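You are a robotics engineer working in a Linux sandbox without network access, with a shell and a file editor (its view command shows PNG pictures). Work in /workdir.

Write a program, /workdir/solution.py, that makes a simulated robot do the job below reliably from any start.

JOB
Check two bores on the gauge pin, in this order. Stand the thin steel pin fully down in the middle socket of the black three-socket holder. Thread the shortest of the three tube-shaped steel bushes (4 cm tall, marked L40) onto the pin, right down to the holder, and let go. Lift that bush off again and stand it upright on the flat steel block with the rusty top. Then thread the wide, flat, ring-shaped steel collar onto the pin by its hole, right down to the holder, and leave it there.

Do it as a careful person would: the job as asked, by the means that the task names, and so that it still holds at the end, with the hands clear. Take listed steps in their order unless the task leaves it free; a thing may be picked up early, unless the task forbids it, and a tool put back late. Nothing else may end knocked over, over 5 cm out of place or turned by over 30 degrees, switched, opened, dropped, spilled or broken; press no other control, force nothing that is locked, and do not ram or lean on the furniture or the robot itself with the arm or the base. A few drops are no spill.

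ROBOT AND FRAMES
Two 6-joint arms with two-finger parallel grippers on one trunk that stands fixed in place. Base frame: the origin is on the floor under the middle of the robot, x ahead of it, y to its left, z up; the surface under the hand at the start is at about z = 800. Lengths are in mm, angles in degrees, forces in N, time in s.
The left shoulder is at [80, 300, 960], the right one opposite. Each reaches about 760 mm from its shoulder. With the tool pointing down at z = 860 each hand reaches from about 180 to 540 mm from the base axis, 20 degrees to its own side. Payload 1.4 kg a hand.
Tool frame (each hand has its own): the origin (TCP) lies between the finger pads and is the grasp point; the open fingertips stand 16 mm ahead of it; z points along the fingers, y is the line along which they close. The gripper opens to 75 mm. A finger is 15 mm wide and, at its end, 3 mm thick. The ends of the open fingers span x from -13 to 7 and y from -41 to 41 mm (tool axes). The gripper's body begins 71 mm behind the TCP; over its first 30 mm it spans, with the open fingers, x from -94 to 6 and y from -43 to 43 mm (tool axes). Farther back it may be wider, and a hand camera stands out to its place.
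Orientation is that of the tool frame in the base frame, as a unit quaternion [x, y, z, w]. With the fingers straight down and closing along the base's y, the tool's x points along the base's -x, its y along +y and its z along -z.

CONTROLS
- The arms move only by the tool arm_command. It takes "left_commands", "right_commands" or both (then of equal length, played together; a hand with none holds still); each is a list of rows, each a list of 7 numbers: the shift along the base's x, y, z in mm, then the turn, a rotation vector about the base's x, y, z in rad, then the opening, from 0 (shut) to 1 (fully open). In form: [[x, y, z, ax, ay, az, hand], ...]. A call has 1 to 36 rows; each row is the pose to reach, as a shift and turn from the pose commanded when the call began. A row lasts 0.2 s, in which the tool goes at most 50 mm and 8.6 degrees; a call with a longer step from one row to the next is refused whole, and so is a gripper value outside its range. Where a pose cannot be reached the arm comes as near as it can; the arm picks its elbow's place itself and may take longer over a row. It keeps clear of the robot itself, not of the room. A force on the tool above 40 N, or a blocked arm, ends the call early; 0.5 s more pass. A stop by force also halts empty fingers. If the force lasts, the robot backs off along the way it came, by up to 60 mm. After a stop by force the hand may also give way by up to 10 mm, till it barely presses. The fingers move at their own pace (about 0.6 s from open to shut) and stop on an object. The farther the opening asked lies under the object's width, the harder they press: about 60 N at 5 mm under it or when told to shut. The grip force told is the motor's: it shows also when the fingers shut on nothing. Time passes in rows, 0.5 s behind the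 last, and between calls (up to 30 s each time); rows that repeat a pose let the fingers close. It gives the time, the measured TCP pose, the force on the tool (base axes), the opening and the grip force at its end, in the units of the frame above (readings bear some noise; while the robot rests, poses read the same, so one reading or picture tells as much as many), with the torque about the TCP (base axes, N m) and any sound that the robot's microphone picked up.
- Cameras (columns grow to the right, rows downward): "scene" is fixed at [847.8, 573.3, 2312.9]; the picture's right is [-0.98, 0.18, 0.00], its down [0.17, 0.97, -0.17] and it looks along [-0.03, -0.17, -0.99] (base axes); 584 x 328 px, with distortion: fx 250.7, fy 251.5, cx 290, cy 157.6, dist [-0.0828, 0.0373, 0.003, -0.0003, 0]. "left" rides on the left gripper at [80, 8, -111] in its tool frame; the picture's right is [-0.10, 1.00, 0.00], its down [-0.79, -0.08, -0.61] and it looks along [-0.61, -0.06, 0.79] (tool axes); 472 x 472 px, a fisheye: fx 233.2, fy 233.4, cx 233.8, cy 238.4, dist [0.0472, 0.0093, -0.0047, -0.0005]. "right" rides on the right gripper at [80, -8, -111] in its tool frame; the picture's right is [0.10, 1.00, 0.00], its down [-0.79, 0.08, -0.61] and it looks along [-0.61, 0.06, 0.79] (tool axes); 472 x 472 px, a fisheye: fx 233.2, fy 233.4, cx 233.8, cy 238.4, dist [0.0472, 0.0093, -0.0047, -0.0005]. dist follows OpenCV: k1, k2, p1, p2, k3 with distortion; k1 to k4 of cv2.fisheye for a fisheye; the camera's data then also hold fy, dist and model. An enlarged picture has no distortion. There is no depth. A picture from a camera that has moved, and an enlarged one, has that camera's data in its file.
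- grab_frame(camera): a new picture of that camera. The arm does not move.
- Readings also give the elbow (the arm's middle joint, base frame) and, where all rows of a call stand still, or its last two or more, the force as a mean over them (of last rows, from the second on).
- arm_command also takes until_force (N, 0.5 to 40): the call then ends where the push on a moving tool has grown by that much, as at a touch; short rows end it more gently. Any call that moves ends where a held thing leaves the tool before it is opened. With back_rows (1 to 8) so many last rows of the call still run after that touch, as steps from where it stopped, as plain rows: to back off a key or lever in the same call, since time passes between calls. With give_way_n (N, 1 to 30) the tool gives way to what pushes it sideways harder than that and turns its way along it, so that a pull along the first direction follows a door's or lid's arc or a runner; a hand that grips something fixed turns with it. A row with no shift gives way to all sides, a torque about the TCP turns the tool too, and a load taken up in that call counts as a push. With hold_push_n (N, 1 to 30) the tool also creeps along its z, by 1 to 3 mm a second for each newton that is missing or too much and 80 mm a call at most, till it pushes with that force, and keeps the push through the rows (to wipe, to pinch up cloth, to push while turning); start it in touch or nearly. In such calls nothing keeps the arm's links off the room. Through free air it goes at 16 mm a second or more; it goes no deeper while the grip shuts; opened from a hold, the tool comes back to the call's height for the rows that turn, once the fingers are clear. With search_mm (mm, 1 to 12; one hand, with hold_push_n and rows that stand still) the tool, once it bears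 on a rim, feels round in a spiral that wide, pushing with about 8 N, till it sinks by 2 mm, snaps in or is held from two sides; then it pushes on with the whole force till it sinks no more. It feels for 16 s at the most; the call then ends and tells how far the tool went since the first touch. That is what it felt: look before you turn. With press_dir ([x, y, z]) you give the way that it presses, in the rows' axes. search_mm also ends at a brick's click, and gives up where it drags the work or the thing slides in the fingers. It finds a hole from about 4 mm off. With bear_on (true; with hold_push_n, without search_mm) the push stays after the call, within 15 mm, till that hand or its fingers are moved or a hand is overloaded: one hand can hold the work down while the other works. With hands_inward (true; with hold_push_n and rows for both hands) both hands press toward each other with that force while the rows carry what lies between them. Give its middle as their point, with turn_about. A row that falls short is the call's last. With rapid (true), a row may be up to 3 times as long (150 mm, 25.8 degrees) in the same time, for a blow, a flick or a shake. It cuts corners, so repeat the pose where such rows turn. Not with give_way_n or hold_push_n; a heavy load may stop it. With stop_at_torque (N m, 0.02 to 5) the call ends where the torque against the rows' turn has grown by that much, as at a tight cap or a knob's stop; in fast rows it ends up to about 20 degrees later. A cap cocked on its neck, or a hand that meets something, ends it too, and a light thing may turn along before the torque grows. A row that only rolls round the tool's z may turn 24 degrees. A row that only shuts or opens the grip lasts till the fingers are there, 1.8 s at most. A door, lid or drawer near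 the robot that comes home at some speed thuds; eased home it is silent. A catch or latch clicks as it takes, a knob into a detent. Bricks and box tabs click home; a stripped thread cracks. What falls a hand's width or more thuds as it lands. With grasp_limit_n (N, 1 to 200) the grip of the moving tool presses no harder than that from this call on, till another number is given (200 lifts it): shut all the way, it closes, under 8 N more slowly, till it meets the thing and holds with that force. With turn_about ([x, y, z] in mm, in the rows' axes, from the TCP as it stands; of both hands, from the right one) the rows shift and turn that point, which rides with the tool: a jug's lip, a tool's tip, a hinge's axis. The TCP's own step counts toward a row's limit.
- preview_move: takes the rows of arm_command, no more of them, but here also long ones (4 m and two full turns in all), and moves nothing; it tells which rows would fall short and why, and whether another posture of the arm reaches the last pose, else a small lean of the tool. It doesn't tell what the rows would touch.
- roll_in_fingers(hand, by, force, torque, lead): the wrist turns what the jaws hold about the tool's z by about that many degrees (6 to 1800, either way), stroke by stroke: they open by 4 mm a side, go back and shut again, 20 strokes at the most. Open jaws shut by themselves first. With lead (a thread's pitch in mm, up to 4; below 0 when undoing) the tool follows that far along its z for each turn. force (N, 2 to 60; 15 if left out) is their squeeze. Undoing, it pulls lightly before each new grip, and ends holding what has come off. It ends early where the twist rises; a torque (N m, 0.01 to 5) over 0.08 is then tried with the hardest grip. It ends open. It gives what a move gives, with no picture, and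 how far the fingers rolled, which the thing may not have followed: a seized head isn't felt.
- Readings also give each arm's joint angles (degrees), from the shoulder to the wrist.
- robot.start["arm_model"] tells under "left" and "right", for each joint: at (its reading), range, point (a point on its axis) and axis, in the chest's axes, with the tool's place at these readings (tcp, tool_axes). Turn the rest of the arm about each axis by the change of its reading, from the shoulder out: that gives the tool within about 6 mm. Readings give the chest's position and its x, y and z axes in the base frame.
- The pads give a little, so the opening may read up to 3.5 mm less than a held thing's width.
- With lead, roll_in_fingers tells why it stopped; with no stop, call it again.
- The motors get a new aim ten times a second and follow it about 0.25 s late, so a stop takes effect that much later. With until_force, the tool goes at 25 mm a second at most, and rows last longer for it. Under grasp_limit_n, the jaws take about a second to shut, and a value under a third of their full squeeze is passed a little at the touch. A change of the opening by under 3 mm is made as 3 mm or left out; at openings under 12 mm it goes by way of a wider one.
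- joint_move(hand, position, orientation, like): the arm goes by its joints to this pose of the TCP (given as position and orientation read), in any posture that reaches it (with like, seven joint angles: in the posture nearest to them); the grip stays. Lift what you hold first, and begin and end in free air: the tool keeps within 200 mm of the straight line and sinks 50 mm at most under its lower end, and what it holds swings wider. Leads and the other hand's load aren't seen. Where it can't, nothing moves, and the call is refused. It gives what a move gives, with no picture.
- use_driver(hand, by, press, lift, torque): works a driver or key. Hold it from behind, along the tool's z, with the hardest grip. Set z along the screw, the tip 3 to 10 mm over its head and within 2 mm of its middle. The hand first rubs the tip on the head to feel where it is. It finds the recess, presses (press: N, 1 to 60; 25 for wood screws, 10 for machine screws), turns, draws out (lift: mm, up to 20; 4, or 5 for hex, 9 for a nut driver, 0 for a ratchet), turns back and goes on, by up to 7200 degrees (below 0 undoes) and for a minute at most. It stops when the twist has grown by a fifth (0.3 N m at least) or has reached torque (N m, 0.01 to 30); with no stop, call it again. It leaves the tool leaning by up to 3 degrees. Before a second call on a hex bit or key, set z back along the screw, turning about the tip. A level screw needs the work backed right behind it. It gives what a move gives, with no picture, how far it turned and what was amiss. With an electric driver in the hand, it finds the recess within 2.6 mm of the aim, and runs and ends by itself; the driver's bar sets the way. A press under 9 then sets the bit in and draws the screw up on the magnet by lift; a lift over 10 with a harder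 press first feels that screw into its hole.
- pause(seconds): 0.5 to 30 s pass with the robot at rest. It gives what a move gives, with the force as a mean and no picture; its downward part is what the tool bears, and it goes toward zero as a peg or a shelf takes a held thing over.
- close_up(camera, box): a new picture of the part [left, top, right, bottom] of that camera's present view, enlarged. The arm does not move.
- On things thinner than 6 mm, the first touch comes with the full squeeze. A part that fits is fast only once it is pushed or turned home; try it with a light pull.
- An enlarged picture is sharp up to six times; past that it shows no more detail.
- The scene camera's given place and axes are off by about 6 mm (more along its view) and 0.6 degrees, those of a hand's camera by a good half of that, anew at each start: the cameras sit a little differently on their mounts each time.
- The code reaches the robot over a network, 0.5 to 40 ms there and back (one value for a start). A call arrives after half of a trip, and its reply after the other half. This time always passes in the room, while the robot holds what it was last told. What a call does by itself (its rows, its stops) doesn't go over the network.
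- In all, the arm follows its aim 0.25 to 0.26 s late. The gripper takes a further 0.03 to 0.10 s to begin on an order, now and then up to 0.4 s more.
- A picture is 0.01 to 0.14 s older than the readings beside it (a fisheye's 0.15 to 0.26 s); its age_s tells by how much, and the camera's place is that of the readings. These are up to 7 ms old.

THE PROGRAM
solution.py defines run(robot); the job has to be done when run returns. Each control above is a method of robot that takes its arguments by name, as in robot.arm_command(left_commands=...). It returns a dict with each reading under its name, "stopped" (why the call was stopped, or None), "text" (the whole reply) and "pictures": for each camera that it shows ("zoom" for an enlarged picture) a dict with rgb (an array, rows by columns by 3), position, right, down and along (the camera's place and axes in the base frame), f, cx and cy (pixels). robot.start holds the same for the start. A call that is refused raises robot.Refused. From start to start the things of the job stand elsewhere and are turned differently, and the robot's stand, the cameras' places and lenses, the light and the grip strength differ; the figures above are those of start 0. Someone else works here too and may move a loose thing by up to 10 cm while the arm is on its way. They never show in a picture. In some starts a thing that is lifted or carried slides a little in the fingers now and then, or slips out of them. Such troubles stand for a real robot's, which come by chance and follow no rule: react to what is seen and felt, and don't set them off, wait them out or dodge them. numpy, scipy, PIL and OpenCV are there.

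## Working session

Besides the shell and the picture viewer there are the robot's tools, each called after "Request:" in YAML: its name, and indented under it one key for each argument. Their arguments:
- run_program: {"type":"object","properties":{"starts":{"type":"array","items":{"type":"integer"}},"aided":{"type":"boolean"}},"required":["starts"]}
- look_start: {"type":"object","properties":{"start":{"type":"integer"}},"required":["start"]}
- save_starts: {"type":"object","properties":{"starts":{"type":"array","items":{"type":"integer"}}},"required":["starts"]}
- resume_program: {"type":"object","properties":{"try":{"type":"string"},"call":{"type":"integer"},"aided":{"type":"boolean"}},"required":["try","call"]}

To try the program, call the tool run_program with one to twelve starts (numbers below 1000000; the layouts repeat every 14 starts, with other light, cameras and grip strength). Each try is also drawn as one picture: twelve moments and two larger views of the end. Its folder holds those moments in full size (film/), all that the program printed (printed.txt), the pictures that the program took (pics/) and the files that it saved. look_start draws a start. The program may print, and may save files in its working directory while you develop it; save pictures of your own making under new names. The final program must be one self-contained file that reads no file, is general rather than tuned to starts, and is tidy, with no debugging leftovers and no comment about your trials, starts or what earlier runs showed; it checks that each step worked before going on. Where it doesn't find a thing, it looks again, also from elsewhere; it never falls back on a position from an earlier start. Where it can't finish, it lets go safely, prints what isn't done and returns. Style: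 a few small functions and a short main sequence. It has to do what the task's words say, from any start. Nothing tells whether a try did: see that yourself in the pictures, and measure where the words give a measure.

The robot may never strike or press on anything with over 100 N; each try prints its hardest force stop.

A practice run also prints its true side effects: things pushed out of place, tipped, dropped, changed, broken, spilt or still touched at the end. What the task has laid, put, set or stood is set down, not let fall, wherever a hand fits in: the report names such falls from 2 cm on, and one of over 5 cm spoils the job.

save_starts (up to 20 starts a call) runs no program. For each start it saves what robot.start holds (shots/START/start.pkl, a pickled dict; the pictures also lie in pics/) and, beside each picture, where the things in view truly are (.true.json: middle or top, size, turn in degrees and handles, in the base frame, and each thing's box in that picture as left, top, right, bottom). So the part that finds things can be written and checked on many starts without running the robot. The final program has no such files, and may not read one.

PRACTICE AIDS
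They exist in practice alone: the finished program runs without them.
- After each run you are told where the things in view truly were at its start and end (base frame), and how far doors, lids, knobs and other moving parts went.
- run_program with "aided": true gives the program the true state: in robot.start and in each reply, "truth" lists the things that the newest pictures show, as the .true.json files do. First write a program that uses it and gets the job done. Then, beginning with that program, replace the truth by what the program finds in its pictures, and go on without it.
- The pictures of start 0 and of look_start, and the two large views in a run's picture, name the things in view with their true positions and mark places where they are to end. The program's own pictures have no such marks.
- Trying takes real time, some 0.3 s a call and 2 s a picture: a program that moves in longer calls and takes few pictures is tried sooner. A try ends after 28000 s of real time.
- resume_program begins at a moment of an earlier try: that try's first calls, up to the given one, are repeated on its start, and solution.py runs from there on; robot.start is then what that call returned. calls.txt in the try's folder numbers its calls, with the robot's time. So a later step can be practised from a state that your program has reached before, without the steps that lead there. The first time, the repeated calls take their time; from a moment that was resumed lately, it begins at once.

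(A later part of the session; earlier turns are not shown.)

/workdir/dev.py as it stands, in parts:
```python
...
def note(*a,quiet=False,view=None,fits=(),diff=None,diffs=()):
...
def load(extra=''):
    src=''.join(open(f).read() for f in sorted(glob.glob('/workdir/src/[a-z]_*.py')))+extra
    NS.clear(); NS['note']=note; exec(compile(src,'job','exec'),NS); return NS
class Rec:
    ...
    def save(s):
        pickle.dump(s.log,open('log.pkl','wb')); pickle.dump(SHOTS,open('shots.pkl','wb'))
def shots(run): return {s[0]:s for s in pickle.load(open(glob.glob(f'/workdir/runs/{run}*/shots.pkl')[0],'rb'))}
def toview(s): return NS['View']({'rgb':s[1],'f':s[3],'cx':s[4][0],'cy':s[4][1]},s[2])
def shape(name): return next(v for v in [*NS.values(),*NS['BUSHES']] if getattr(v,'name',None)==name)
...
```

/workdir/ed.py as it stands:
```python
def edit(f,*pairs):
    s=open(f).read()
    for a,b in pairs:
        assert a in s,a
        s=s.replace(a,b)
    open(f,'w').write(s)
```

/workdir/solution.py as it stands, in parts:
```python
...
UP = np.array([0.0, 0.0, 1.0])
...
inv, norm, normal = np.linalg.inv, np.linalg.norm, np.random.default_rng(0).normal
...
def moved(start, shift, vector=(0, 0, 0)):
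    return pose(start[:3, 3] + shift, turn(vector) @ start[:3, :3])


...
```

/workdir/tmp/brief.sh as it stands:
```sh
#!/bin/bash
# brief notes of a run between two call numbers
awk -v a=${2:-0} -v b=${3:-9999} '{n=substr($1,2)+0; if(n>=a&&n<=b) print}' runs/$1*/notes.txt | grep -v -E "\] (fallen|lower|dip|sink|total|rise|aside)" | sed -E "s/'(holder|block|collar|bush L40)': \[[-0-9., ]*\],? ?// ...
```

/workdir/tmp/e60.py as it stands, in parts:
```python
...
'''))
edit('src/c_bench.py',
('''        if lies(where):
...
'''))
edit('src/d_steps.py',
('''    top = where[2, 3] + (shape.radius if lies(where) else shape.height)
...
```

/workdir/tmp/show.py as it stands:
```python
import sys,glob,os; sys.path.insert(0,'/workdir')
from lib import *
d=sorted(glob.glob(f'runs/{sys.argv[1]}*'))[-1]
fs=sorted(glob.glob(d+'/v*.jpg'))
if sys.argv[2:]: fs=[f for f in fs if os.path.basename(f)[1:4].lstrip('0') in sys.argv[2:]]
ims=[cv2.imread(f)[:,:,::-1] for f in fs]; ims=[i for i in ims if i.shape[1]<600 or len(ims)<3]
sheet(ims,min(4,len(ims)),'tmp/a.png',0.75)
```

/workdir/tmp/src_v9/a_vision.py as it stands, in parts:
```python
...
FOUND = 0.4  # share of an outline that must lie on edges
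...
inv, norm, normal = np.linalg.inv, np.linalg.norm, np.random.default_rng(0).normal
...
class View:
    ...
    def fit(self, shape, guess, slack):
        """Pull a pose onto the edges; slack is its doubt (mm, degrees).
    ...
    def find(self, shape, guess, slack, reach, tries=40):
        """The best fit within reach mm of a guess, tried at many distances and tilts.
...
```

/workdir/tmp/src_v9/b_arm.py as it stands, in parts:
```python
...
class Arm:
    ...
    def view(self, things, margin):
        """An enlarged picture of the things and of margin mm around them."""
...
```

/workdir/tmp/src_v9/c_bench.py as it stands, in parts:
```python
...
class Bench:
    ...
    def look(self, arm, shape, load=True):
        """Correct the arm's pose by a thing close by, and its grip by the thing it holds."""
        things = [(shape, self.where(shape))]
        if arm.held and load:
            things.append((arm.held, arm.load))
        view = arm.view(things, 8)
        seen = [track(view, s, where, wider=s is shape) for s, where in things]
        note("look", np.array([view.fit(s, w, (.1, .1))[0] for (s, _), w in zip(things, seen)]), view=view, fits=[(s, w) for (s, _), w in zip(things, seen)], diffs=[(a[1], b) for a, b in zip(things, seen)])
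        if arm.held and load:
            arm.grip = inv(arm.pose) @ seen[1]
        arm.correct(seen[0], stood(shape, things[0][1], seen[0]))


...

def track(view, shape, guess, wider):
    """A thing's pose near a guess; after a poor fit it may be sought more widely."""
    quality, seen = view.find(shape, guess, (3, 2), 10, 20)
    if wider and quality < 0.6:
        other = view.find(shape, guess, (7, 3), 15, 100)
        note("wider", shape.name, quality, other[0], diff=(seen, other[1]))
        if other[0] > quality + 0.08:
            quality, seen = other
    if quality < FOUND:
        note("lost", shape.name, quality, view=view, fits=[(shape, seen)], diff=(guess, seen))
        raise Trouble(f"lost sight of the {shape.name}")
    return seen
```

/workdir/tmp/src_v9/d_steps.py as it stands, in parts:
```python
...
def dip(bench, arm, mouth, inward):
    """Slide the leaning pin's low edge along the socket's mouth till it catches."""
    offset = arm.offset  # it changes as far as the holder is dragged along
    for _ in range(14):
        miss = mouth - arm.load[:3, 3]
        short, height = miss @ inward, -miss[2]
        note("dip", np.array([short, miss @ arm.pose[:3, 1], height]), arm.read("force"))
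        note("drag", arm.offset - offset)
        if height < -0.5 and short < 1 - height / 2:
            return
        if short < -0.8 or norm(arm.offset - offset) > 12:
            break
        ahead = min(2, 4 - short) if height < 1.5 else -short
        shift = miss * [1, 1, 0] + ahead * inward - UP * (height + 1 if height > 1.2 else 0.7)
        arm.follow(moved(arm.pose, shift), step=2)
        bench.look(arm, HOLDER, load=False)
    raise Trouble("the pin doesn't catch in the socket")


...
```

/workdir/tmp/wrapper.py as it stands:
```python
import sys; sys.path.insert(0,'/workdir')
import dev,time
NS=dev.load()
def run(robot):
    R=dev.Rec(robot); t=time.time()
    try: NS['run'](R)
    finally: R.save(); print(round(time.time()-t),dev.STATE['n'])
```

View /workdir/tmp/a.png

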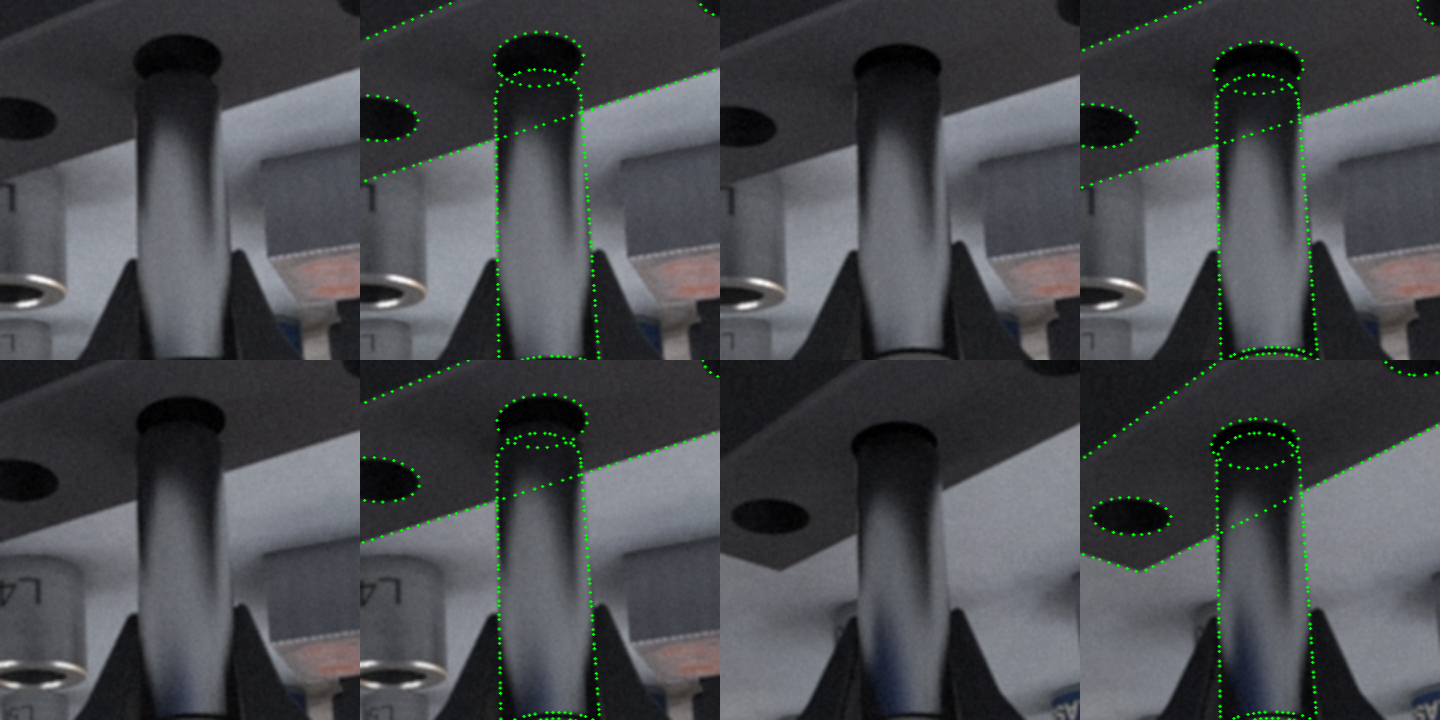

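```bash
cd /workdir && cat > tmp/t81.py <<'E'
import sys,glob,os,re; sys.path.insert(0,'/workdir')
import dev,numpy as np,pickle
NS=dev.load()
tot={}
for d in sorted(glob.glob('runs/0[34]*/shots.pkl')):
    run=d.split('/')[1]
    if run<'030': continue
    S=pickle.load(open(d,'rb'))
    for s in S:
        if len(s[5])==2 and len(s[6])==2:
            name,w=s[5][1]; g=s[6][1]; base=s[5][0][1]
            tot[name]=tot.get(name,0)+1
            dd=(w-g)[:3,3]
            if np.linalg.norm(dd)>2:
                v=dev.toview(s); sh=dev.shape(name)
                q1=v.fit(sh,w,(.1,.1))[0]; q0,l=v.fit(sh,g,(3,2)); 
                print(run,s[0],name,'h %.0f'%(w[2,3]-base[2,3]-dev.shape(s[5][0][0]).height),dd.round(1),'q %.2f local %.2f'%(q1,q0),(l-g)[:3,3].round(1))
print(tot)
E
python tmp/t81.py
```

```text
033_start76 112 bush L40 h 39 [ 1.   1.3 -2.1] q 0.67 local 0.63 [-0.1 -0.3  0. ]
033_start76 114 bush L40 h 20 [-1.1 -1.3  1.7] q 0.62 local 0.61 [-1.1 -1.3  1.6]
033_start76 118 bush L40 h 16 [0.3 0.3 5.4] q 0.63 local 0.57 [-0.2 -0.3 -0.2]
033_start76 122 bush L40 h 2 [-0.1 -0.3 -5.5] q 0.63 local 0.60 [-0.2 -0.1 -1.9]
033_start76 165 bush L40 h 21 [-0.4 -0.5 -4.3] q 0.57 local 0.47 [-0.8 -0.5 -0.2]
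033_start76 169 bush L40 h 1 [-2.5 -1.2  0.3] q 0.59 local 0.57 [-0.4 -0.1  0.8]
033_start76 223 collar h 54 [ 0.2  0.6 -3.5] q 0.78 local 0.78 [ 0.2  0.6 -3.5]
033_start87 138 bush L40 h 92 [ 4.6  3.8 10.3] q 0.62 local 0.62 [-0.5 -0.7  0. ]
033_start87 140 bush L40 h 56 [ -6.2  -5.3 -10.8] q 0.58 local 0.40 [0.4 0.6 0.1]
034_start91 252 collar h 9 [ 0.   0.4 -2.1] q 0.80 local 0.79 [ 0.1  0.4 -2.1]
040_start101 121 bush L40 h 42 [ 1.2  0.8 -1.4] q 0.67 local 0.65 [ 0.1  0.1 -0.1]
041_start112 59 pin h 1 [-0.7  0.3 -2.1] q 0.64 local 0.63 [-0.7  0.3 -2.1]
044_start113 109 bush L40 h 34 [ 0.7  1.  -4.3] q 0.77 local 0.34 [-0.1 -0.1  0.7]
047_start204 56 pin h 0 [ 4.6 -2.8 -0.7] q 0.65 local 0.60 [ 0.  -0.  -0.1]
047_start204 97 pin h 3 [ 4.1 -2.4 -0.6] q 0.62 local 0.59 [ 0.3 -0.2 -0.3]
{'pin': 544, 'bush L40': 891, 'collar': 401}
```

```bash
cd /workdir && cat > tmp/e1.py <<'E'
import sys; sys.path.insert(0,'/workdir')
from ed import edit
edit('src/c_bench.py',
('''        seen = [track(view, s, where, wider=s is shape) for s, where in things]
''','''        seen = [track(view, s, where, held=s is arm.held) for s, where in things]
'''),
('''def track(view, shape, guess, wider):
    """A thing's pose near a guess; after a poor fit it may be sought more widely."""
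    quality, seen = view.find(shape, guess, (3, 2), 10, 20)
    if wider and quality < 0.6:
        other = view.find(shape, guess, (7, 3), 15, 100)
        note("wider", shape.name, quality, other[0], diff=(seen, other[1]))
        if other[0] > quality + 0.08:
            quality, seen = other
    if quality < FOUND:
''','''def track(view, shape, guess, held):
    """A thing's pose near a guess; a fit farther off than is likely must be clearly better."""
    near = far = view.find(shape, guess, (3, 2), 10, 20)
    if held and norm((far[1] - guess)[:3, 3]) > 2:
        near = view.fit(shape, guess, (3, 2))
    elif not held and near[0] < 0.6:
        far = view.find(shape, guess, (7, 3), 15, 100)
    note("wider", shape.name, near[0], far[0], diff=(near[1], far[1]), quiet=near is far)
    quality, seen = far if far[0] > near[0] + 0.08 else near
    if quality < FOUND:
'''))
edit('src/d_steps.py',
('''    offset = arm.offset  # it changes as far as the holder is dragged along
''','''    offset = arm.offset  # it changes as far as the holder is dragged along
'''),
('''        short, height = miss @ inward, -miss[2]
''','''        short, height, drag = miss @ inward, -miss[2], norm(arm.offset - offset)
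'''),
('''        if height < -0.5 and short < 1 - height / 2:
            return
        if short < -0.8 or norm(arm.offset - offset) > 12:
''','''        if height < -0.5 and (short < 1 - height / 2 or drag > 6):
            return
        if short < -0.8 or drag > 12:
'''))
E
python tmp/e1.py; grep -n "track(" src/*.py; cat tmp/wrapper_res.py; cat tmp/case.txt
# how the dips of earlier runs went: last dip row and the largest drag
cat > tmp/t82.py <<'E'
import glob,re,numpy as np
for f in sorted(glob.glob('runs/0[34]*/notes.txt')):
    if f<'runs/033': continue
    seq=[];cur=[]
    for l in open(f):
        m=re.match(r'\[(\d+) \d+s\] (dip|drag|sink|TROUBLE) (.*)',l)
        if not m: continue
        if m[2]=='dip': cur.append([*map(float,re.findall(r'-?[\d.]+',m[3])[:3]),0])
        elif m[2]=='drag': cur[-1][3]=np.linalg.norm([*map(float,re.findall(r'-?[\d.]+',m[3])[:3])])
        elif cur: seq.append((cur,m[2])); cur=[]
    for cur,end in seq:
        if max(c[3] for c in cur)>5 or end!='sink': print(f.split('/')[1],end,' | '.join('%.1f %.1f d%.0f'%(c[0],c[2],c[3]) for c in cur[-6:]))
E
python tmp/t82.py
```

```text
src/c_bench.py:188:        seen = [track(view, s, where, held=s is arm.held) for s, where in things]
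src/c_bench.py:246:def track(view, shape, guess, held):
import sys; sys.path.insert(0,'/workdir'); sys.path.insert(0,'/workdir/tmp')
import dev,time,resume,numpy as np
NS=dev.load()
CASES={75:('033_start75',76,(471,229),(456,-27)),91:('033_start91',76,(555,142),(584,-115)),67:('030_start67',149,(448,149),(489,-189)),119:('041_start119',70,(555,142),(584,-115)),115:('041_start115',70,(572,290),(645,-31))}
def run(robot):
    if open('/workdir/tmp/case.txt').read().startswith('collar'): return collar(robot)
    return bush(robot)
def collar(robot):
    R,b=resume.setup(robot,'044_start115',NS,360); t=time.time(); before=b.before
    b.seats[NS['PIN']]=(NS['HOLDER'],6); b.seats[NS['BUSH']]=(NS['BLOCK'],35); b.vacant={NS[k]:NS['upright'](*p) for k,p in dict(PIN=(572,290),BUSH=(641,-50),COLLAR=(484,-31)).items()}
    def act(b,*a):
        b.before=before; NS['transfer'](b,*a)
    try:
        print(NS['persist'](b,act,*NS['STEPS'][3][1:])); NS['persist'](b,NS['finish'])
    finally: R.save(); print(round(time.time()-t),dev.STATE['n'])
def bush(robot):
    key=int(open('/workdir/tmp/case.txt').read()); run,first,pin,bush=CASES[key]
    R,b=resume.setup(robot,run,NS,first); t=time.time(); before=b.before
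    b.seats[NS['PIN']]=(NS['HOLDER'],6); b.vacant={NS['PIN']:NS['upright'](*pin),NS['BUSH']:NS['upright'](*bush)}
    b.misses=[(NS['BUSH'],NS['upright'](*p)) for p in {75:[(577,-258),(611,-171)],91:[(615,-260),(650,-180)],67:[(605,-325),(640,-245)],119:[(615,-260),(650,-180)],115:[(665,-172),(700,-92)]}[key]]*4
    def act(b,*a):
        b.before=before; NS['transfer'](b,*a)
    try:
        print(NS['persist'](b,act,*NS['STEPS'][1][1:])); NS['persist'](b,NS['finish'])
    finally: R.save(); print(round(time.time()-t),dev.STATE['n'])
collar
041_start114 sink 5.2 0.4 d0 | 5.3 0.4 d0 | 5.1 0.3 d0 | 3.0 0.1 d1 | 2.1 -0.3 d5 | 0.8 -3.2 d7
047_start204 TROUBLE 9.1 -0.2 d0 | 5.0 -2.8 d3 | 5.1 -3.3 d6 | 5.1 -3.4 d10 | 5.1 -3.3 d14
047_start204 TROUBLE 7.1 -0.1 d2 | 4.8 -2.0 d3 | 4.8 -2.0 d6 | 4.9 -2.1 d8 | 4.8 -2.0 d12 | 4.8 -2.0 d15
047_start204 sink 5.3 0.0 d0 | 5.3 0.0 d0 | 5.3 0.1 d1 | 2.2 -0.7 d1 | 1.3 -3.4 d5
```

```bash
cd /workdir && cat > tmp/wrapper_dip.py <<'E'
import sys; sys.path.insert(0,'/workdir')
import dev,time
NS=dev.load('''
def track(view, shape, guess, held):
    return view.find(shape, guess, (3, 2), 10, 20)[1]
STEPS=STEPS[:1]
''')
def run(robot):
    R=dev.Rec(robot); t=time.time()
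    try: NS['run'](R)
    finally: R.save(); print(round(time.time()-t),dev.STATE['n'])
E
cp tmp/wrapper_dip.py solution.py
```

```text
(no output)
```

Request:
run_program:
  starts: [204]

```text
start 204: the program ran to its end; ended at 96 s after 81 calls; force stops 0; side effects: none; picture: runs/048_start204/film.png
truly, at the start (base frame, mm): gauge pin middle [557.0, 298.0, 830.0], turned 126.0 degrees; middle pin socket top [480.0, 122.0, 806.0], turned -90.0 degrees; steel bush middle [551.0, 18.0, 820.0], turned -105.0 degrees; front middle pallet nest top [1523.0, 865.0, 820.0], turned -90.0 degrees; flat steel block middle [621.0, 142.0, 817.0], turned -100.0 degrees; steel collar middle [444.0, -54.0, 811.0], turned 82.0 degrees; steel bush middle [665.0, -183.0, 830.0], turned -84.0 degrees; field meter middle [700.0, -313.0, 821.0], turned -90.0 degrees; steel bush middle [700.0, -103.0, 825.0], turned -92.0 degrees; wire brush middle [790.0, -198.0, 820.0], turned -88.0 degrees; pin holder middle [480.0, 122.0, 815.0], turned -90.0 degrees; demagnetiser switch middle [839.0, -344.0, 836.0], turned to -22.0 degrees (shut -22.0, open 22.0); height gauge middle [640.0, -670.0, 1047.0], turned -90.0 degrees
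truly, at the end (base frame, mm): gauge pin middle [473.0, 125.0, 836.0], turned 103.0 degrees; middle pin socket top [473.0, 125.0, 806.0], turned -90.0 degrees; steel bush middle [551.0, 18.0, 820.0], turned -105.0 degrees; front middle pallet nest top [1523.0, 865.0, 820.0], turned -90.0 degrees; flat steel block middle [621.0, 142.0, 817.0], turned -100.0 degrees; steel collar middle [444.0, -54.0, 811.0], turned 82.0 degrees; pin holder middle [473.0, 125.0, 815.0], turned -90.0 degrees
truly, parts that move: demagnetiser switch turns from -22 (shut) to 22 (open) degrees: -22 at the start, -22 to -22 on the way, -22 at the end; field meter on key slides from 0 (shut) to 2 (open) mm: -0 at the start, -0 to -0 on the way, -0 at the end; tare key slides from 0 (shut) to 2 (open) mm: -0 at the start, -0 to -0 on the way, -0 at the end
Done.
113 81
```

```bash
cd /workdir && cp tmp/wrapper.py solution.py && awk '{n=substr($1,2)+0; if(n>=52) print}' runs/048_start204/notes.txt | cut -c1-130
```

```text
[52 66s] look [0.77] d[ 0.8  0.2 -0.5] r[-0.1 -0.   0.1]
[52 66s] dip [6.52 0.48 0.47] [ 2.3 -1.8  1.5]
[52 66s] drag [-1.23 -0.45  0.42]
[54 67s] look [0.77] d[ 0.1  0.3 -0.2] r[ 0.1 -0.1  0. ]
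[54 67s] dip [6.47 0.5  0.48] [ 4.7 -1.5 -0.3]
[54 67s] drag [-1.27 -0.63  0.65]
[56 69s] look [0.77] d[ 0.   0.3 -0.3] r[-0.1  0.1  0. ]
[56 69s] dip [6.05 0.34 0.43] [ 3.8 -2.1 -0.1]
[56 69s] drag [-1.4 -1.   0.9]
[58 71s] look [0.77] d[-1.7  0.7 -0.1] r[-0.  -0.  -0.1]
[58 71s] dip [ 0.64  0.15 -2.11] [ 1.9 -1.1  0.2]
[58 71s] drag [ 0.37 -1.79  0.97]
[60 72s] look [0.77] d[-5.6  2.4  1.5] r[ 0.1 -0.   0.1]
[60 72s] sink [ 0.54 -0.37 -3.02] [-6.75  2.77] [-3.7  2.1  0.5]
[62 74s] look [0.78] d[-0.9  0.1  1.6] r[ 0.   0.2 -0.1]
[62 74s] sink [ 0.52 -0.32 -6.04] [-3.08  1.21] [-4.2  2.4  0.5]
[64 76s] look [0.78] d[-1.   0.8  1.4] r[-0.1  0.1 -0.2]
[64 76s] sink [  0.22  -0.28 -16.7 ] [ 0.25 -0.02] [-3.7  1.3 -0.4]
[66 78s] look [0.78] d[-0.3 -0.1  0.2] r[ 0.  -0.2 -0.1]
[66 78s] sink [  0.08  -0.25 -19.79] [ 0.61 -0.19] [-2.5  0.5 -0.5]
[68 79s] look [0.77] d[ 0.3 -0.4 -0.4] r[0.1 0.  0.1]
[68 79s] sink [  0.32  -0.29 -24.09] [ 0.15 -0.  ] [-1.7  1.4  2.1]
[72 84s] seat pin 0.72 d[-1.4  0.6  1.2] r[ 0.6  0.5 -1.1]
```

```bash
cd /workdir && cat > tmp/wrapper_dip.py <<'E'
import sys; sys.path.insert(0,'/workdir')
import dev,time
NS=dev.load('''
real_dip=dip
def dip(bench, arm, mouth, inward):
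    arm.grip = inv(arm.pose) @ moved(arm.load, -5 * inward - 0.7 * UP)
    real_dip(bench, arm, mouth, inward)
STEPS=STEPS[:1]
''')
def run(robot):
    R=dev.Rec(robot); t=time.time()
    try: NS['run'](R)
    finally: R.save(); print(round(time.time()-t),dev.STATE['n'])
E
cp tmp/wrapper_dip.py solution.py
```

```text
(no output)
```

Request:
run_program:
  starts: [204,201,206]

```text
start 204: the program ran to its end; ended at 99 s after 83 calls; force stops 0; side effects: none; picture: runs/049_start204/film.png
truly, at the start (base frame, mm): gauge pin middle [557.0, 298.0, 830.0], turned 126.0 degrees; middle pin socket top [480.0, 122.0, 806.0], turned -90.0 degrees; steel bush middle [551.0, 18.0, 820.0], turned -105.0 degrees; front middle pallet nest top [1523.0, 865.0, 820.0], turned -90.0 degrees; flat steel block middle [621.0, 142.0, 817.0], turned -100.0 degrees; steel collar middle [444.0, -54.0, 811.0], turned 82.0 degrees; steel bush middle [665.0, -183.0, 830.0], turned -84.0 degrees; field meter middle [700.0, -313.0, 821.0], turned -90.0 degrees; steel bush middle [700.0, -103.0, 825.0], turned -92.0 degrees; wire brush middle [790.0, -198.0, 820.0], turned -88.0 degrees; pin holder middle [480.0, 122.0, 815.0], turned -90.0 degrees; demagnetiser switch middle [839.0, -344.0, 836.0], turned to -22.0 degrees (shut -22.0, open 22.0); height gauge middle [640.0, -670.0, 1047.0], turned -90.0 degrees
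truly, at the end (base frame, mm): gauge pin middle [465.0, 128.0, 836.0], turned 103.0 degrees; middle pin socket top [465.0, 128.0, 806.0], turned -90.0 degrees; steel bush middle [551.0, 18.0, 820.0], turned -105.0 degrees; front middle pallet nest top [1523.0, 865.0, 820.0], turned -90.0 degrees; flat steel block middle [621.0, 142.0, 817.0], turned -100.0 degrees; steel collar middle [444.0, -54.0, 811.0], turned 82.0 degrees; pin holder middle [465.0, 128.0, 815.0], turned -90.0 degrees
truly, parts that move: demagnetiser switch turns from -22 (shut) to 22 (open) degrees: -22 at the start, -22 to -22 on the way, -22 at the end; field meter on key slides from 0 (shut) to 2 (open) mm: -0 at the start, -0 to -0 on the way, -0 at the end; tare key slides from 0 (shut) to 2 (open) mm: -0 at the start, -0 to -0 on the way, -0 at the end
Done.
132 83

start 201: the program ran to its end; ended at 99 s after 85 calls; force stops 0; side effects: none; picture: runs/049_start201/film.png
truly, at the start (base frame, mm): gauge pin middle [471.0, 229.0, 830.0], turned 108.0 degrees; middle pin socket top [380.0, 46.0, 806.0], turned -90.0 degrees; steel bush middle [456.0, -27.0, 820.0], turned 50.0 degrees; front middle pallet nest top [1423.0, 815.0, 820.0], turned -90.0 degrees; flat steel block middle [483.0, 77.0, 817.0], turned -44.0 degrees; steel collar middle [404.0, -105.0, 811.0], turned 5.0 degrees; steel bush middle [565.0, -259.0, 830.0], turned -84.0 degrees; flanged stub middle [565.0, 216.0, 822.0], turned -90.0 degrees; field meter middle [600.0, -389.0, 821.0], turned -90.0 degrees; steel bush middle [600.0, -179.0, 825.0], turned -92.0 degrees; pin holder middle [380.0, 46.0, 815.0], turned -90.0 degrees; wire brush middle [690.0, -274.0, 820.0],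 turned -88.0 degrees; demagnetiser switch middle [739.0, -394.0, 836.0], turned to -22.0 degrees (shut -22.0, open 22.0); grease tin middle [690.0, -79.0, 817.0], turned -90.0 degrees; tare key middle [653.0, 34.0, 850.0], slid to -0.0 (shut 0.0, open 2.0); parts scale middle [783.0, 106.0, 834.0], turned -90.0 degrees
truly, at the end (base frame, mm): gauge pin middle [368.0, 57.0, 836.0], turned 79.0 degrees; middle pin socket top [368.0, 57.0, 806.0], turned -90.0 degrees; steel bush middle [456.0, -27.0, 820.0], turned 50.0 degrees; front middle pallet nest top [1423.0, 815.0, 820.0], turned -90.0 degrees; flat steel block middle [483.0, 77.0, 817.0], turned -44.0 degrees; steel collar middle [404.0, -105.0, 811.0], turned 5.0 degrees; steel bush middle [565.0, -259.0, 830.0], turned -84.0 degrees; pin holder middle [368.0, 57.0, 815.0], turned -90.0 degrees; field meter middle [600.0, -389.0, 821.0], turned -90.0 degrees; flanged stub middle [565.0, 216.0, 822.0], turned -90.0 degrees; gauge zero button middle [481.0, -702.0, 1093.0], slid to -0.0 (shut 0.0, open 4.0); gauge probe middle [515.0, -720.0, 1055.0], slid to 0.0 (shut 0.0, open 105.0); gauge on button middle [481.0, -738.0, 1093.0], slid to -0.0 (shut 0.0, open 4.0)
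truly, parts that move: demagnetiser switch turns from -22 (shut) to 22 (open) degrees: -22 at the start, -22 to -22 on the way, -22 at the end; tare key slides from 0 (shut) to 2 (open) mm: -0 at the start, -0 to -0 on the way, -0 at the end; gauge probe slides from 0 (shut) to 105 (open) mm: 0 at the start, 0 to 0 on the way, 0 at the end; field meter on key slides from 0 (shut) to 2 (open) mm: -0 at the start, -0 to -0 on the way, -0 at the end; gauge zero button slides from 0 (shut) to 4 (open) mm: -0 at the start, -0 to -0 on the way, -0 at the end; gauge on button slides from 0 (shut) to 4 (open) mm: -0 at the start, -0 to -0 on the way, -0 at the end
Done.
135 85

start 206: the program ran to its end; ended at 413 s after 353 calls; force stops 0; side effects: none; picture: runs/049_start206/film.png
truly, at the start (base frame, mm): gauge pin middle [487.0, 126.0, 830.0], turned 157.0 degrees; middle pin socket top [379.0, 20.0, 806.0], turned -90.0 degrees; steel bush middle [439.0, -8.0, 820.0], turned -91.0 degrees; front middle pallet nest top [1473.0, 865.0, 820.0], turned -90.0 degrees; flat steel block middle [542.0, -79.0, 817.0], turned -135.0 degrees; steel collar middle [402.0, -191.0, 811.0], turned 159.0 degrees; steel bush middle [564.0, -285.0, 830.0], turned -84.0 degrees; flanged stub middle [564.0, 190.0, 822.0], turned -90.0 degrees; steel bush middle [599.0, -205.0, 825.0], turned -92.0 degrees; field meter middle [599.0, -415.0, 821.0], turned -90.0 degrees; pin holder middle [379.0, 20.0, 815.0], turned -90.0 degrees; wire brush middle [689.0, -300.0, 820.0], turned -88.0 degrees; grease tin middle [689.0, -105.0, 817.0], turned -90.0 degrees; tare key middle [652.0, 8.0, 850.0], slid to -0.0 (shut 0.0, open 2.0); demagnetiser switch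 middle [789.0, -344.0, 836.0], turned to -22.0 degrees (shut -22.0, open 22.0); height gauge middle [590.0, -670.0, 1047.0], turned -90.0 degrees
truly, at the end (base frame, mm): gauge pin middle [484.0, 128.0, 809.0], turned -125.0 degrees; middle pin socket top [387.0, 29.0, 806.0], turned -85.0 degrees; steel bush middle [480.0, -14.0, 820.0], turned -87.0 degrees; front middle pallet nest top [1473.0, 865.0, 820.0], turned -90.0 degrees; flat steel block middle [542.0, -79.0, 817.0], turned -135.0 degrees; steel collar middle [402.0, -191.0, 811.0], turned 159.0 degrees; steel bush middle [564.0, -285.0, 830.0], turned -84.0 degrees; field meter middle [599.0, -415.0, 821.0], turned -90.0 degrees; flanged stub middle [564.0, 190.0, 822.0], turned -90.0 degrees; pin holder middle [387.0, 29.0, 815.0], turned -85.0 degrees; steel bush middle [599.0, -205.0, 825.0], turned -92.0 degrees
truly, parts that move: tare key slides from 0 (shut) to 2 (open) mm: -0 at the start, -0 to -0 on the way, -0 at the end; demagnetiser switch turns from -22 (shut) to 22 (open) degrees: -22 at the start, -22 to -22 on the way, -22 at the end; field meter on key slides from 0 (shut) to 2 (open) mm: -0 at the start, -0 to -0 on the way, -0 at the end; gauge probe slides from 0 (shut) to 105 (open) mm: 0 at the start, 0 to 0 on the way, 0 at the end
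Trouble: the left arm was stopped: stopped in row 8 (left hand): the held thing left the tool; the commanded pose is now the measured one
Trouble: the pin doesn't go down on the holder
Trouble: the pin doesn't go down on the holder
Trouble: the holder is not where it seemed to be
Trouble: the pin doesn't go down on the holder
Trouble: lost sight of the holder
Trouble: the holder is not where it seemed to be
Trouble: the pin doesn't go down on the holder
Trouble: the pin doesn't go down on the holder
Trouble: the holder is not where it seemed to be
Not done: stand the pin in the middle socket
616 353
```

```bash
cd /workdir && cp tmp/final_046.py solution.py && bash tmp/brief.sh 049_start206 10 135; awk '{n=substr($1,2)+0; if(n>=30&&n<=135) print}' runs/049_start206/notes.txt | grep -E "lower|aside|fallen" | cut -c1-130
```

```text
[16 13s] survey {'pin': [487.0, 126.0], }
[16 13s] plan pin left 2.30 pitch 20.00 [379. 20. 806.] False
[19 34s] spot pin 0.79 d[ 0.6 -5.2 -0.2] r[-1.2 -0.1 -3.7]
[24 39s] look [0.88] d[-0.2 1.6 1. ] r[-0.1 0.2 -0. ]
[27 42s] look [0.9] d[ 0. 0.1 -0.4] r[-0. 0. -1.]
[27 42s] grasp error [-0.45 0.24 0.3 ]
[28 43s] width 16.0
[29 46s] TROUBLE the left arm was stopped: stopped in row 8 (left hand): the held thing left the tool
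[44 58s] survey {'pin': [481.0, 127.0], }
[44 58s] plan pin left 2.27 pitch 15.00 [379. 20. 806.] False
[47 78s] spot pin 0.74 d[ 0.2 -4.9 -0.5] r[-1.3 0. 3.1]
[52 84s] look [0.87] d[-0.5 -0. 1.8] r[-0. -0.1 0. ]
[57 89s] look [0.89] d[-0.1 0.1 -1.1] r[0.1 0.1 2.2]
[57 89s] grasp error [-1.07 0.18 -0.46]
[58 90s] width 15.8
[60 93s] grip 0.43 d[-2.7 0.9 0. ] r[ 2.1 2.9 -0. ]
[63 96s] spot holder 0.92 d[-2.5 -1.6 1.6] r[-0. 0.7 1. ]
[64 96s] grip 0.50 d[ 10.6 -10.7 8.7] r[4.6 7. 0.2]
[65 96s] look [0.92 0.56] d[ 0.1 -0.1 -0. ] r[-0. 0. -0.] d[-0.2 0.2 0.7] r[-0.4 -0.6 0. ]
[67 101s] wider pin 0.51 0.52 d[-2.1 2.2 5.8] r[-0.3 -0.4 0.1]
[67 101s] look [0.91 0.51] d[-0.3 -0.8 0.5] r[-0.5 -0.1 -0.4] d[ 1.2 -0.9 -0.8] r[-0.2 -0.5 0. ]
[69 103s] wider pin 0.48 0.53 d[-2.1 1.9 5.8] r[ 0.3 0.5 -0.2]
[69 103s] look [0.9 0.48] d[-0.3 -0.2 -0.1] r[-0. -0.1 -0.1] d[ 0. -0.4 -1.1] r[-1.2 -0.8 -0.1]
[71 104s] wider pin 0.56 0.56 d[0. 0. 0.] r[0. 0. 0.]
[71 104s] look [0.88 0.57] d[ 0.2 0.3 -0.5] r[0.1 0. 0.1] d[-0.4 0.7 -2.4] r[2.4 2. 0.1]
[73 106s] wider pin 0.51 0.56 d[-1. 1.2 -1.2] r[0.9 0.7 1.1]
[73 106s] look [0.88 0.53] d[1.1 1.2 0.1] r[-0.1 -0.1 0.2] d[-0.7 0.6 -2.2] r[ 1.1 1.2 -0. ]
[75 108s] look [0.83 0.55] d[ 0.2 -0.1 0.7] r[-0. -0.4 -0.1] d[-0.9 0.5 1. ] r[-0.4 -0. -0. ]
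[77 110s] wider pin 0.53 0.58 d[-0.2 0.3 -5.2] r[1.6 2.1 2.7]
[77 110s] look [0.82 0.53] d[-0.2 -0.3 -0.6] r[ 0. -0.1 -0. ] d[-0.2 0.2 -0.9] r[ 0.3 0.4 -0. ]
[79 112s] wider pin 0.56 0.56 d[ 0.5 -0.6 -1.2] r[ 0.5 0.1 -1.6]
[79 112s] look [0.81 0.56] d[ 4.1 -2.2 -0.5] r[ 0.1 -0. 0.1] d[ 1. -0.6 -2.1] r[-0.3 -0.7 0.1]
[81 113s] wider pin 0.56 0.57 d[ 0.4 -0.4 -3.9] r[ 1.2 -0.6 -6.5]
[81 113s] look [0.81 0.56] d[ 2.8 -1.8 -0.3] r[0. 0.1 0.2] d[-0.1 -0.1 -0. ] r[ 0.2 0.5 -0. ]
[83 115s] look [0.81 0.55] d[ 2. -1.1 -0.2] r[0.1 0. 0.1] d[-0.7 0.5 0.3] r[ 0.7 0.7 -0.6]
[85 117s] look [0.82 0.6 ] d[ 7.1 -5.8 -0.2] r[-0. 0. 0.] d[-0.5 0.9 1.4] r[ 0.4 -0.1 0.1]
[87 119s] look [0.81 0.61] d[ 5.3 -3.5 -0.4] r[-0. 0.1 -0.2] d[ 0.1 0.2 -0.7] r[-0. -0.3 0. ]
[89 120s] look [0.81 0.61] d[ 8.3 -7. -0.6] r[ 0.1 0.1 -0. ] d[ 1.1 -1. -1.3] r[-0.1 -0.2 0. ]
[91 122s] look [0.81 0.63] d[ 5.8 -5.3 -0.7] r[ 0.1 0.1 -0.3] d[-0.7 0.2 1.5] r[-0.4 0.2 -0.1]
[91 122s] TROUBLE the pin doesn't go down on the holder
[96 128s] grip 0.51 d[ 0.3 0.3 10.3] r[-0.3 -1.6 -9.5]
[99 132s] spot holder 0.90 d[-10. 5. 0.6] r[-2. -0.1 0.8]
[100 132s] grip 0.46 d[ 2.2 -0.1 -3.3] r[-0.2 -1.1 -0.1]
[101 132s] look [0.88 0.46] d[-0.2 0.3 0.2] r[ 0. 0. -0.] d[-0.3 -0. 0.1] r[-0. -0.1 -0. ]
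[103 136s] wider pin 0.42 0.53 d[ 3. -0.4 -14.4] r[-1.2 1.2 4.9]
[103 136s] look [0.84 0.53] d[ 0.1 -0.9 0.7] r[-0.2 -0.1 -0.2] d[ 2.5 -0.5 -12.6] r[-1.2 1. 4.9]
[105 137s] look [0.81 0.47] d[-0.2 0.1 0.1] r[ 0. -0. 0.] d[ 0.8 1.1 -0.6] r[1.4 1.4 0.2]
[107 139s] look [0.81 0.51] d[ 0.3 -0.5 -0.1] r[-0.1 0.1 -0. ] d[ 1.9 0.1 -0.3] r[ 0.2 -1.8 0. ]
[109 141s] look [0.8 0.5] d[-7.3 0.6 -0.2] r[-0.1 0. 0.9] d[-1.1 0.1 1.5] r[ 0.1 1.9 -0. ]
[111 142s] look [0.81 0.49] d[-1.3 -1.8 -0.3] r[-0. -0. -0.3] d[ 1.4 -0.1 1.2] r[-0.1 -2.2 -0. ]
[113 144s] look [0.8 0.48] d[-1.5 -0.6 -0.1] r[-0.1 0.3 0.2] d[1.1 0. 0.1] r[ 0.1 -0.5 0. ]
[115 146s] wider pin 0.52 0.52 d[0. 0. 0.] r[0. 0. 0.]
[115 146s] look [0.81 0.52] d[-8.3 -1.3 -0.2] r[0.2 0. 0. ] d[-1.6 0.1 2.4] r[-0. 1.4 -0. ]
[117 148s] look [0.81 0.5 ] d[-2.9 -2. -0.4] r[-0. 0.1 -0.3] d[-1.4 -0. 0.5] r[-0.2 -1.1 -0. ]
[119 149s] look [0.8 0.48] d[-1.3 -1. -0.6] r[0.1 0.2 0. ] d[-0.7 -0.2 -0.3] r[-0.1 0.3 -0. ]
[121 151s] look [0.81 0.52] d[-0.1 -0. -0.1] r[ 0. -0.1 -0. ] d[ 0.2 -0. 0.3] r[-0.1 -0.3 -0. ]
[123 152s] look [0.81 0.51] d[-0.3 -0.2 -0.2] r[-0.1 0. -0.1] d[-0.5 0.1 0.2] r[ 0. -0. 0.]
[125 154s] look [0.81 0.48] d[ 0.1 0.1 -0.2] r[ 0. -0. 0.1] d[-1.1 0.1 1.3] r[-0.1 -0.4 -0. ]
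[127 156s] look [0.81 0.51] d[-0.1 -0. -0.4] r[-0. 0.1 0. ] d[ 0.9 -0.1 1.1] r[0.1 0.1 0. ]
[129 158s] wider pin 0.46 0.46 d[0. 0. 0.] r[0. 0. 0.]
[129 158s] look [0.81 0.46] d[ 0.2 0.2 -0.4] r[-0. 0. -0.1] d[-3.3 -0.8 -1.2] r[-1.2 2.4 -0.2]
[129 158s] TROUBLE the pin doesn't go down on the holder
[135 164s] grip 0.51 d[-4.4 0.9 5.3] r[1.5 7.6 1.4]
[65 96s] lower [ 9.03 -5.81 73.82] [-1.02  2.1 ] [ 4.  -1.6  0.1]
[67 101s] lower [-0.14  1.37 63.07] [-7.34  6.4 ] [ 3.  -3.1 -1. ]
[69 103s] lower [ 1.13 -0.28 55.92] [-8.77  8.22] [ 2.2 -1.2  0.6]
[71 104s] lower [-2.48  0.43 44.42] [-5.67  5.  ] [-2.   1.9 -2. ]
[73 106s] lower [-0.94 -2.02 33.76] [-5.56  5.27] [ 0.7 -0.9  0.4]
[75 108s] lower [-0.05 -0.85 21.09] [-7.1  7.3] [ 2.7 -3.4 -0.3]
[77 110s] lower [ 0.37 -0.98 18.56] [-7.01  7.31] [ 2.1 -1.8  0.9]
[79 112s] lower [ 1.34 -2.2  14.96] [-9.03  8.33] [-0.9  0.5  3.7]
[81 113s] lower [ 1.35 -2.47 14.71] [-8.21  7.75] [-3.8  3.6  3.6]
[83 115s] lower [ 0.68 -2.01 14.99] [-7.31  6.94] [-3.   2.9  4.2]
[85 117s] lower [-0.16 -0.88 16.59] [-8.8   7.64] [-1.5  0.3  7.6]
[87 119s] lower [-0.09 -0.59 15.8 ] [-8.99  8.02] [-4.9  2.7  8. ]
[89 120s] lower [ 0.9  -1.39 14.46] [-9.39  8.63] [-3.2  1.8 10.3]
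[91 122s] lower [ 0.38 -1.24 15.79] [-8.55  8.73] [-5.5  4.5 12.3]
[101 132s] lower [-8.81  8.21 48.03] [-6.14 -2.05] [-2.5  3.3 -1.3]
[103 136s] lower [ 2.27 -1.1  24.25] [-8.39  0.38] [-0.7  0.4 -0.3]
[105 137s] lower [ 2.77  0.11 14.14] [-8.91 -1.23] [ 2.  -2.3  0.7]
[107 139s] lower [ 5.56  0.03 12.26] [-12.65  -0.04] [ 2.7 -0.6  0.8]
[109 141s] lower [ 6.22 -0.09 10.49] [-9.02  0.44] [-2.3  2.4 -1.1]
[111 142s] lower [ 7.44 -0.08 11.81] [-12.28   0.39] [ 2.4 -1.3  2.1]
[113 144s] lower [ 8.56  0.15 11.86] [-12.68   0.72] [2.  0.1 1.5]
[115 146s] lower [ 7.37  0.33 13.53] [-8.79  0.86] [-0.7  1.8  1.3]
[117 148s] lower [ 5.69  0.15 14.23] [-11.36   0.52] [ 1.6 -0.9  5.5]
[119 149s] lower [ 4.97  0.07 13.98] [-11.2    0.67] [-1.9  6.1  4.6]
[121 151s] lower [ 5.13 -0.04 14.16] [-11.43   0.09] [-0.4  4.6  6.1]
[123 152s] lower [ 4.56 -0.03 14.22] [-11.39  -0.09] [0.3 4.4 8.5]
[125 154s] lower [ 2.79 -0.03 14.93] [-11.42  -0.06] [-1.3  2.9 10. ]
[127 156s] lower [ 2.67 -0.29 15.26] [-10.88  -0.01] [-2.1  3.9 11.4]
[129 158s] lower [-1.93 -1.24 12.97] [-7.92  1.01] [-4.4  5.  15.2]
```

View /workdir/runs/049_start206/film.png

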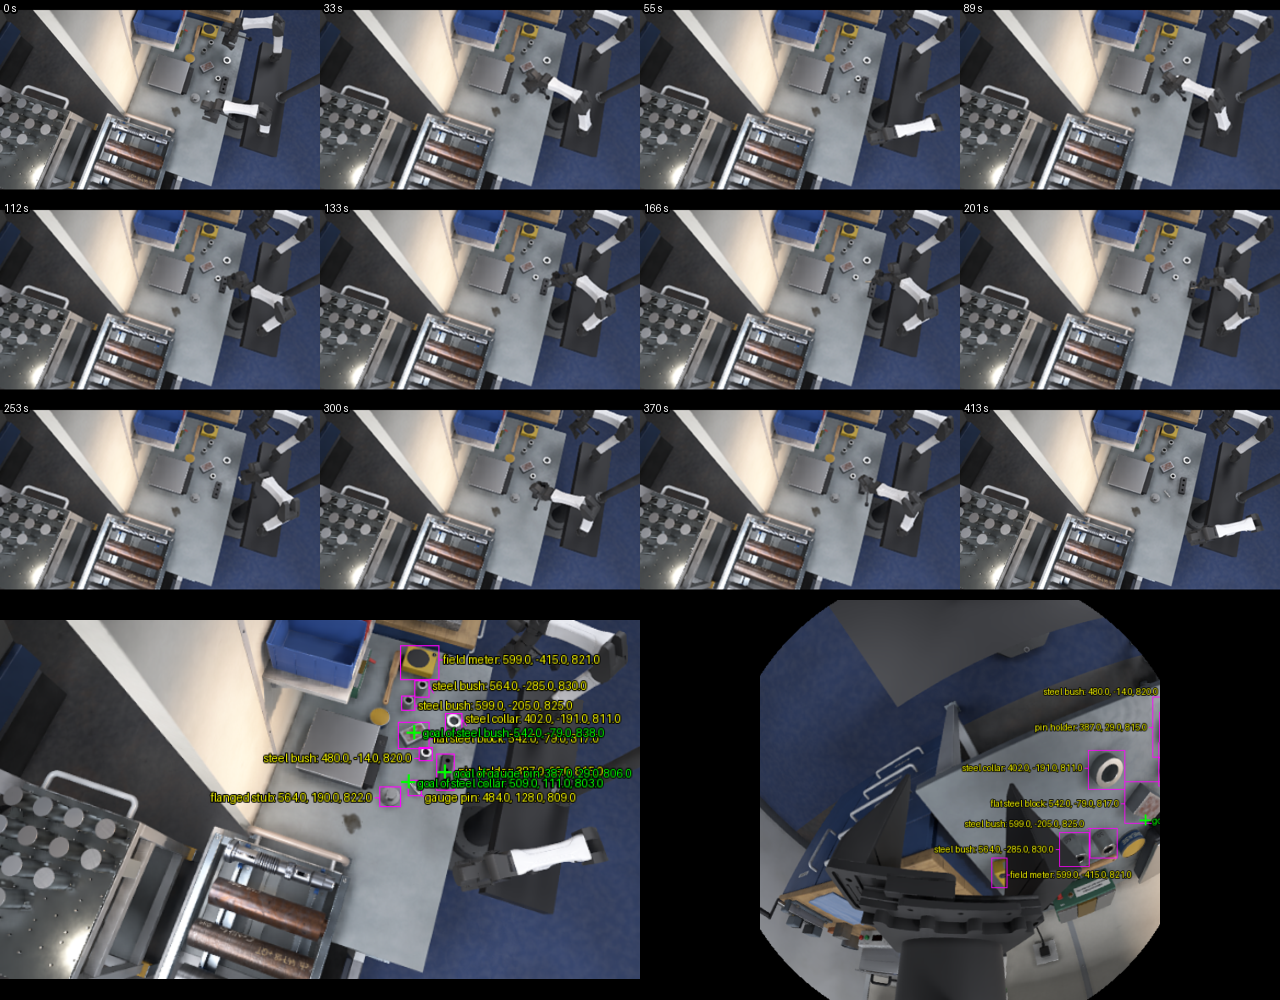

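```bash
cd /workdir && python tmp/show.py 049_start206 57 60 64 65 69 79 96 100
```

```text
(no output)
```

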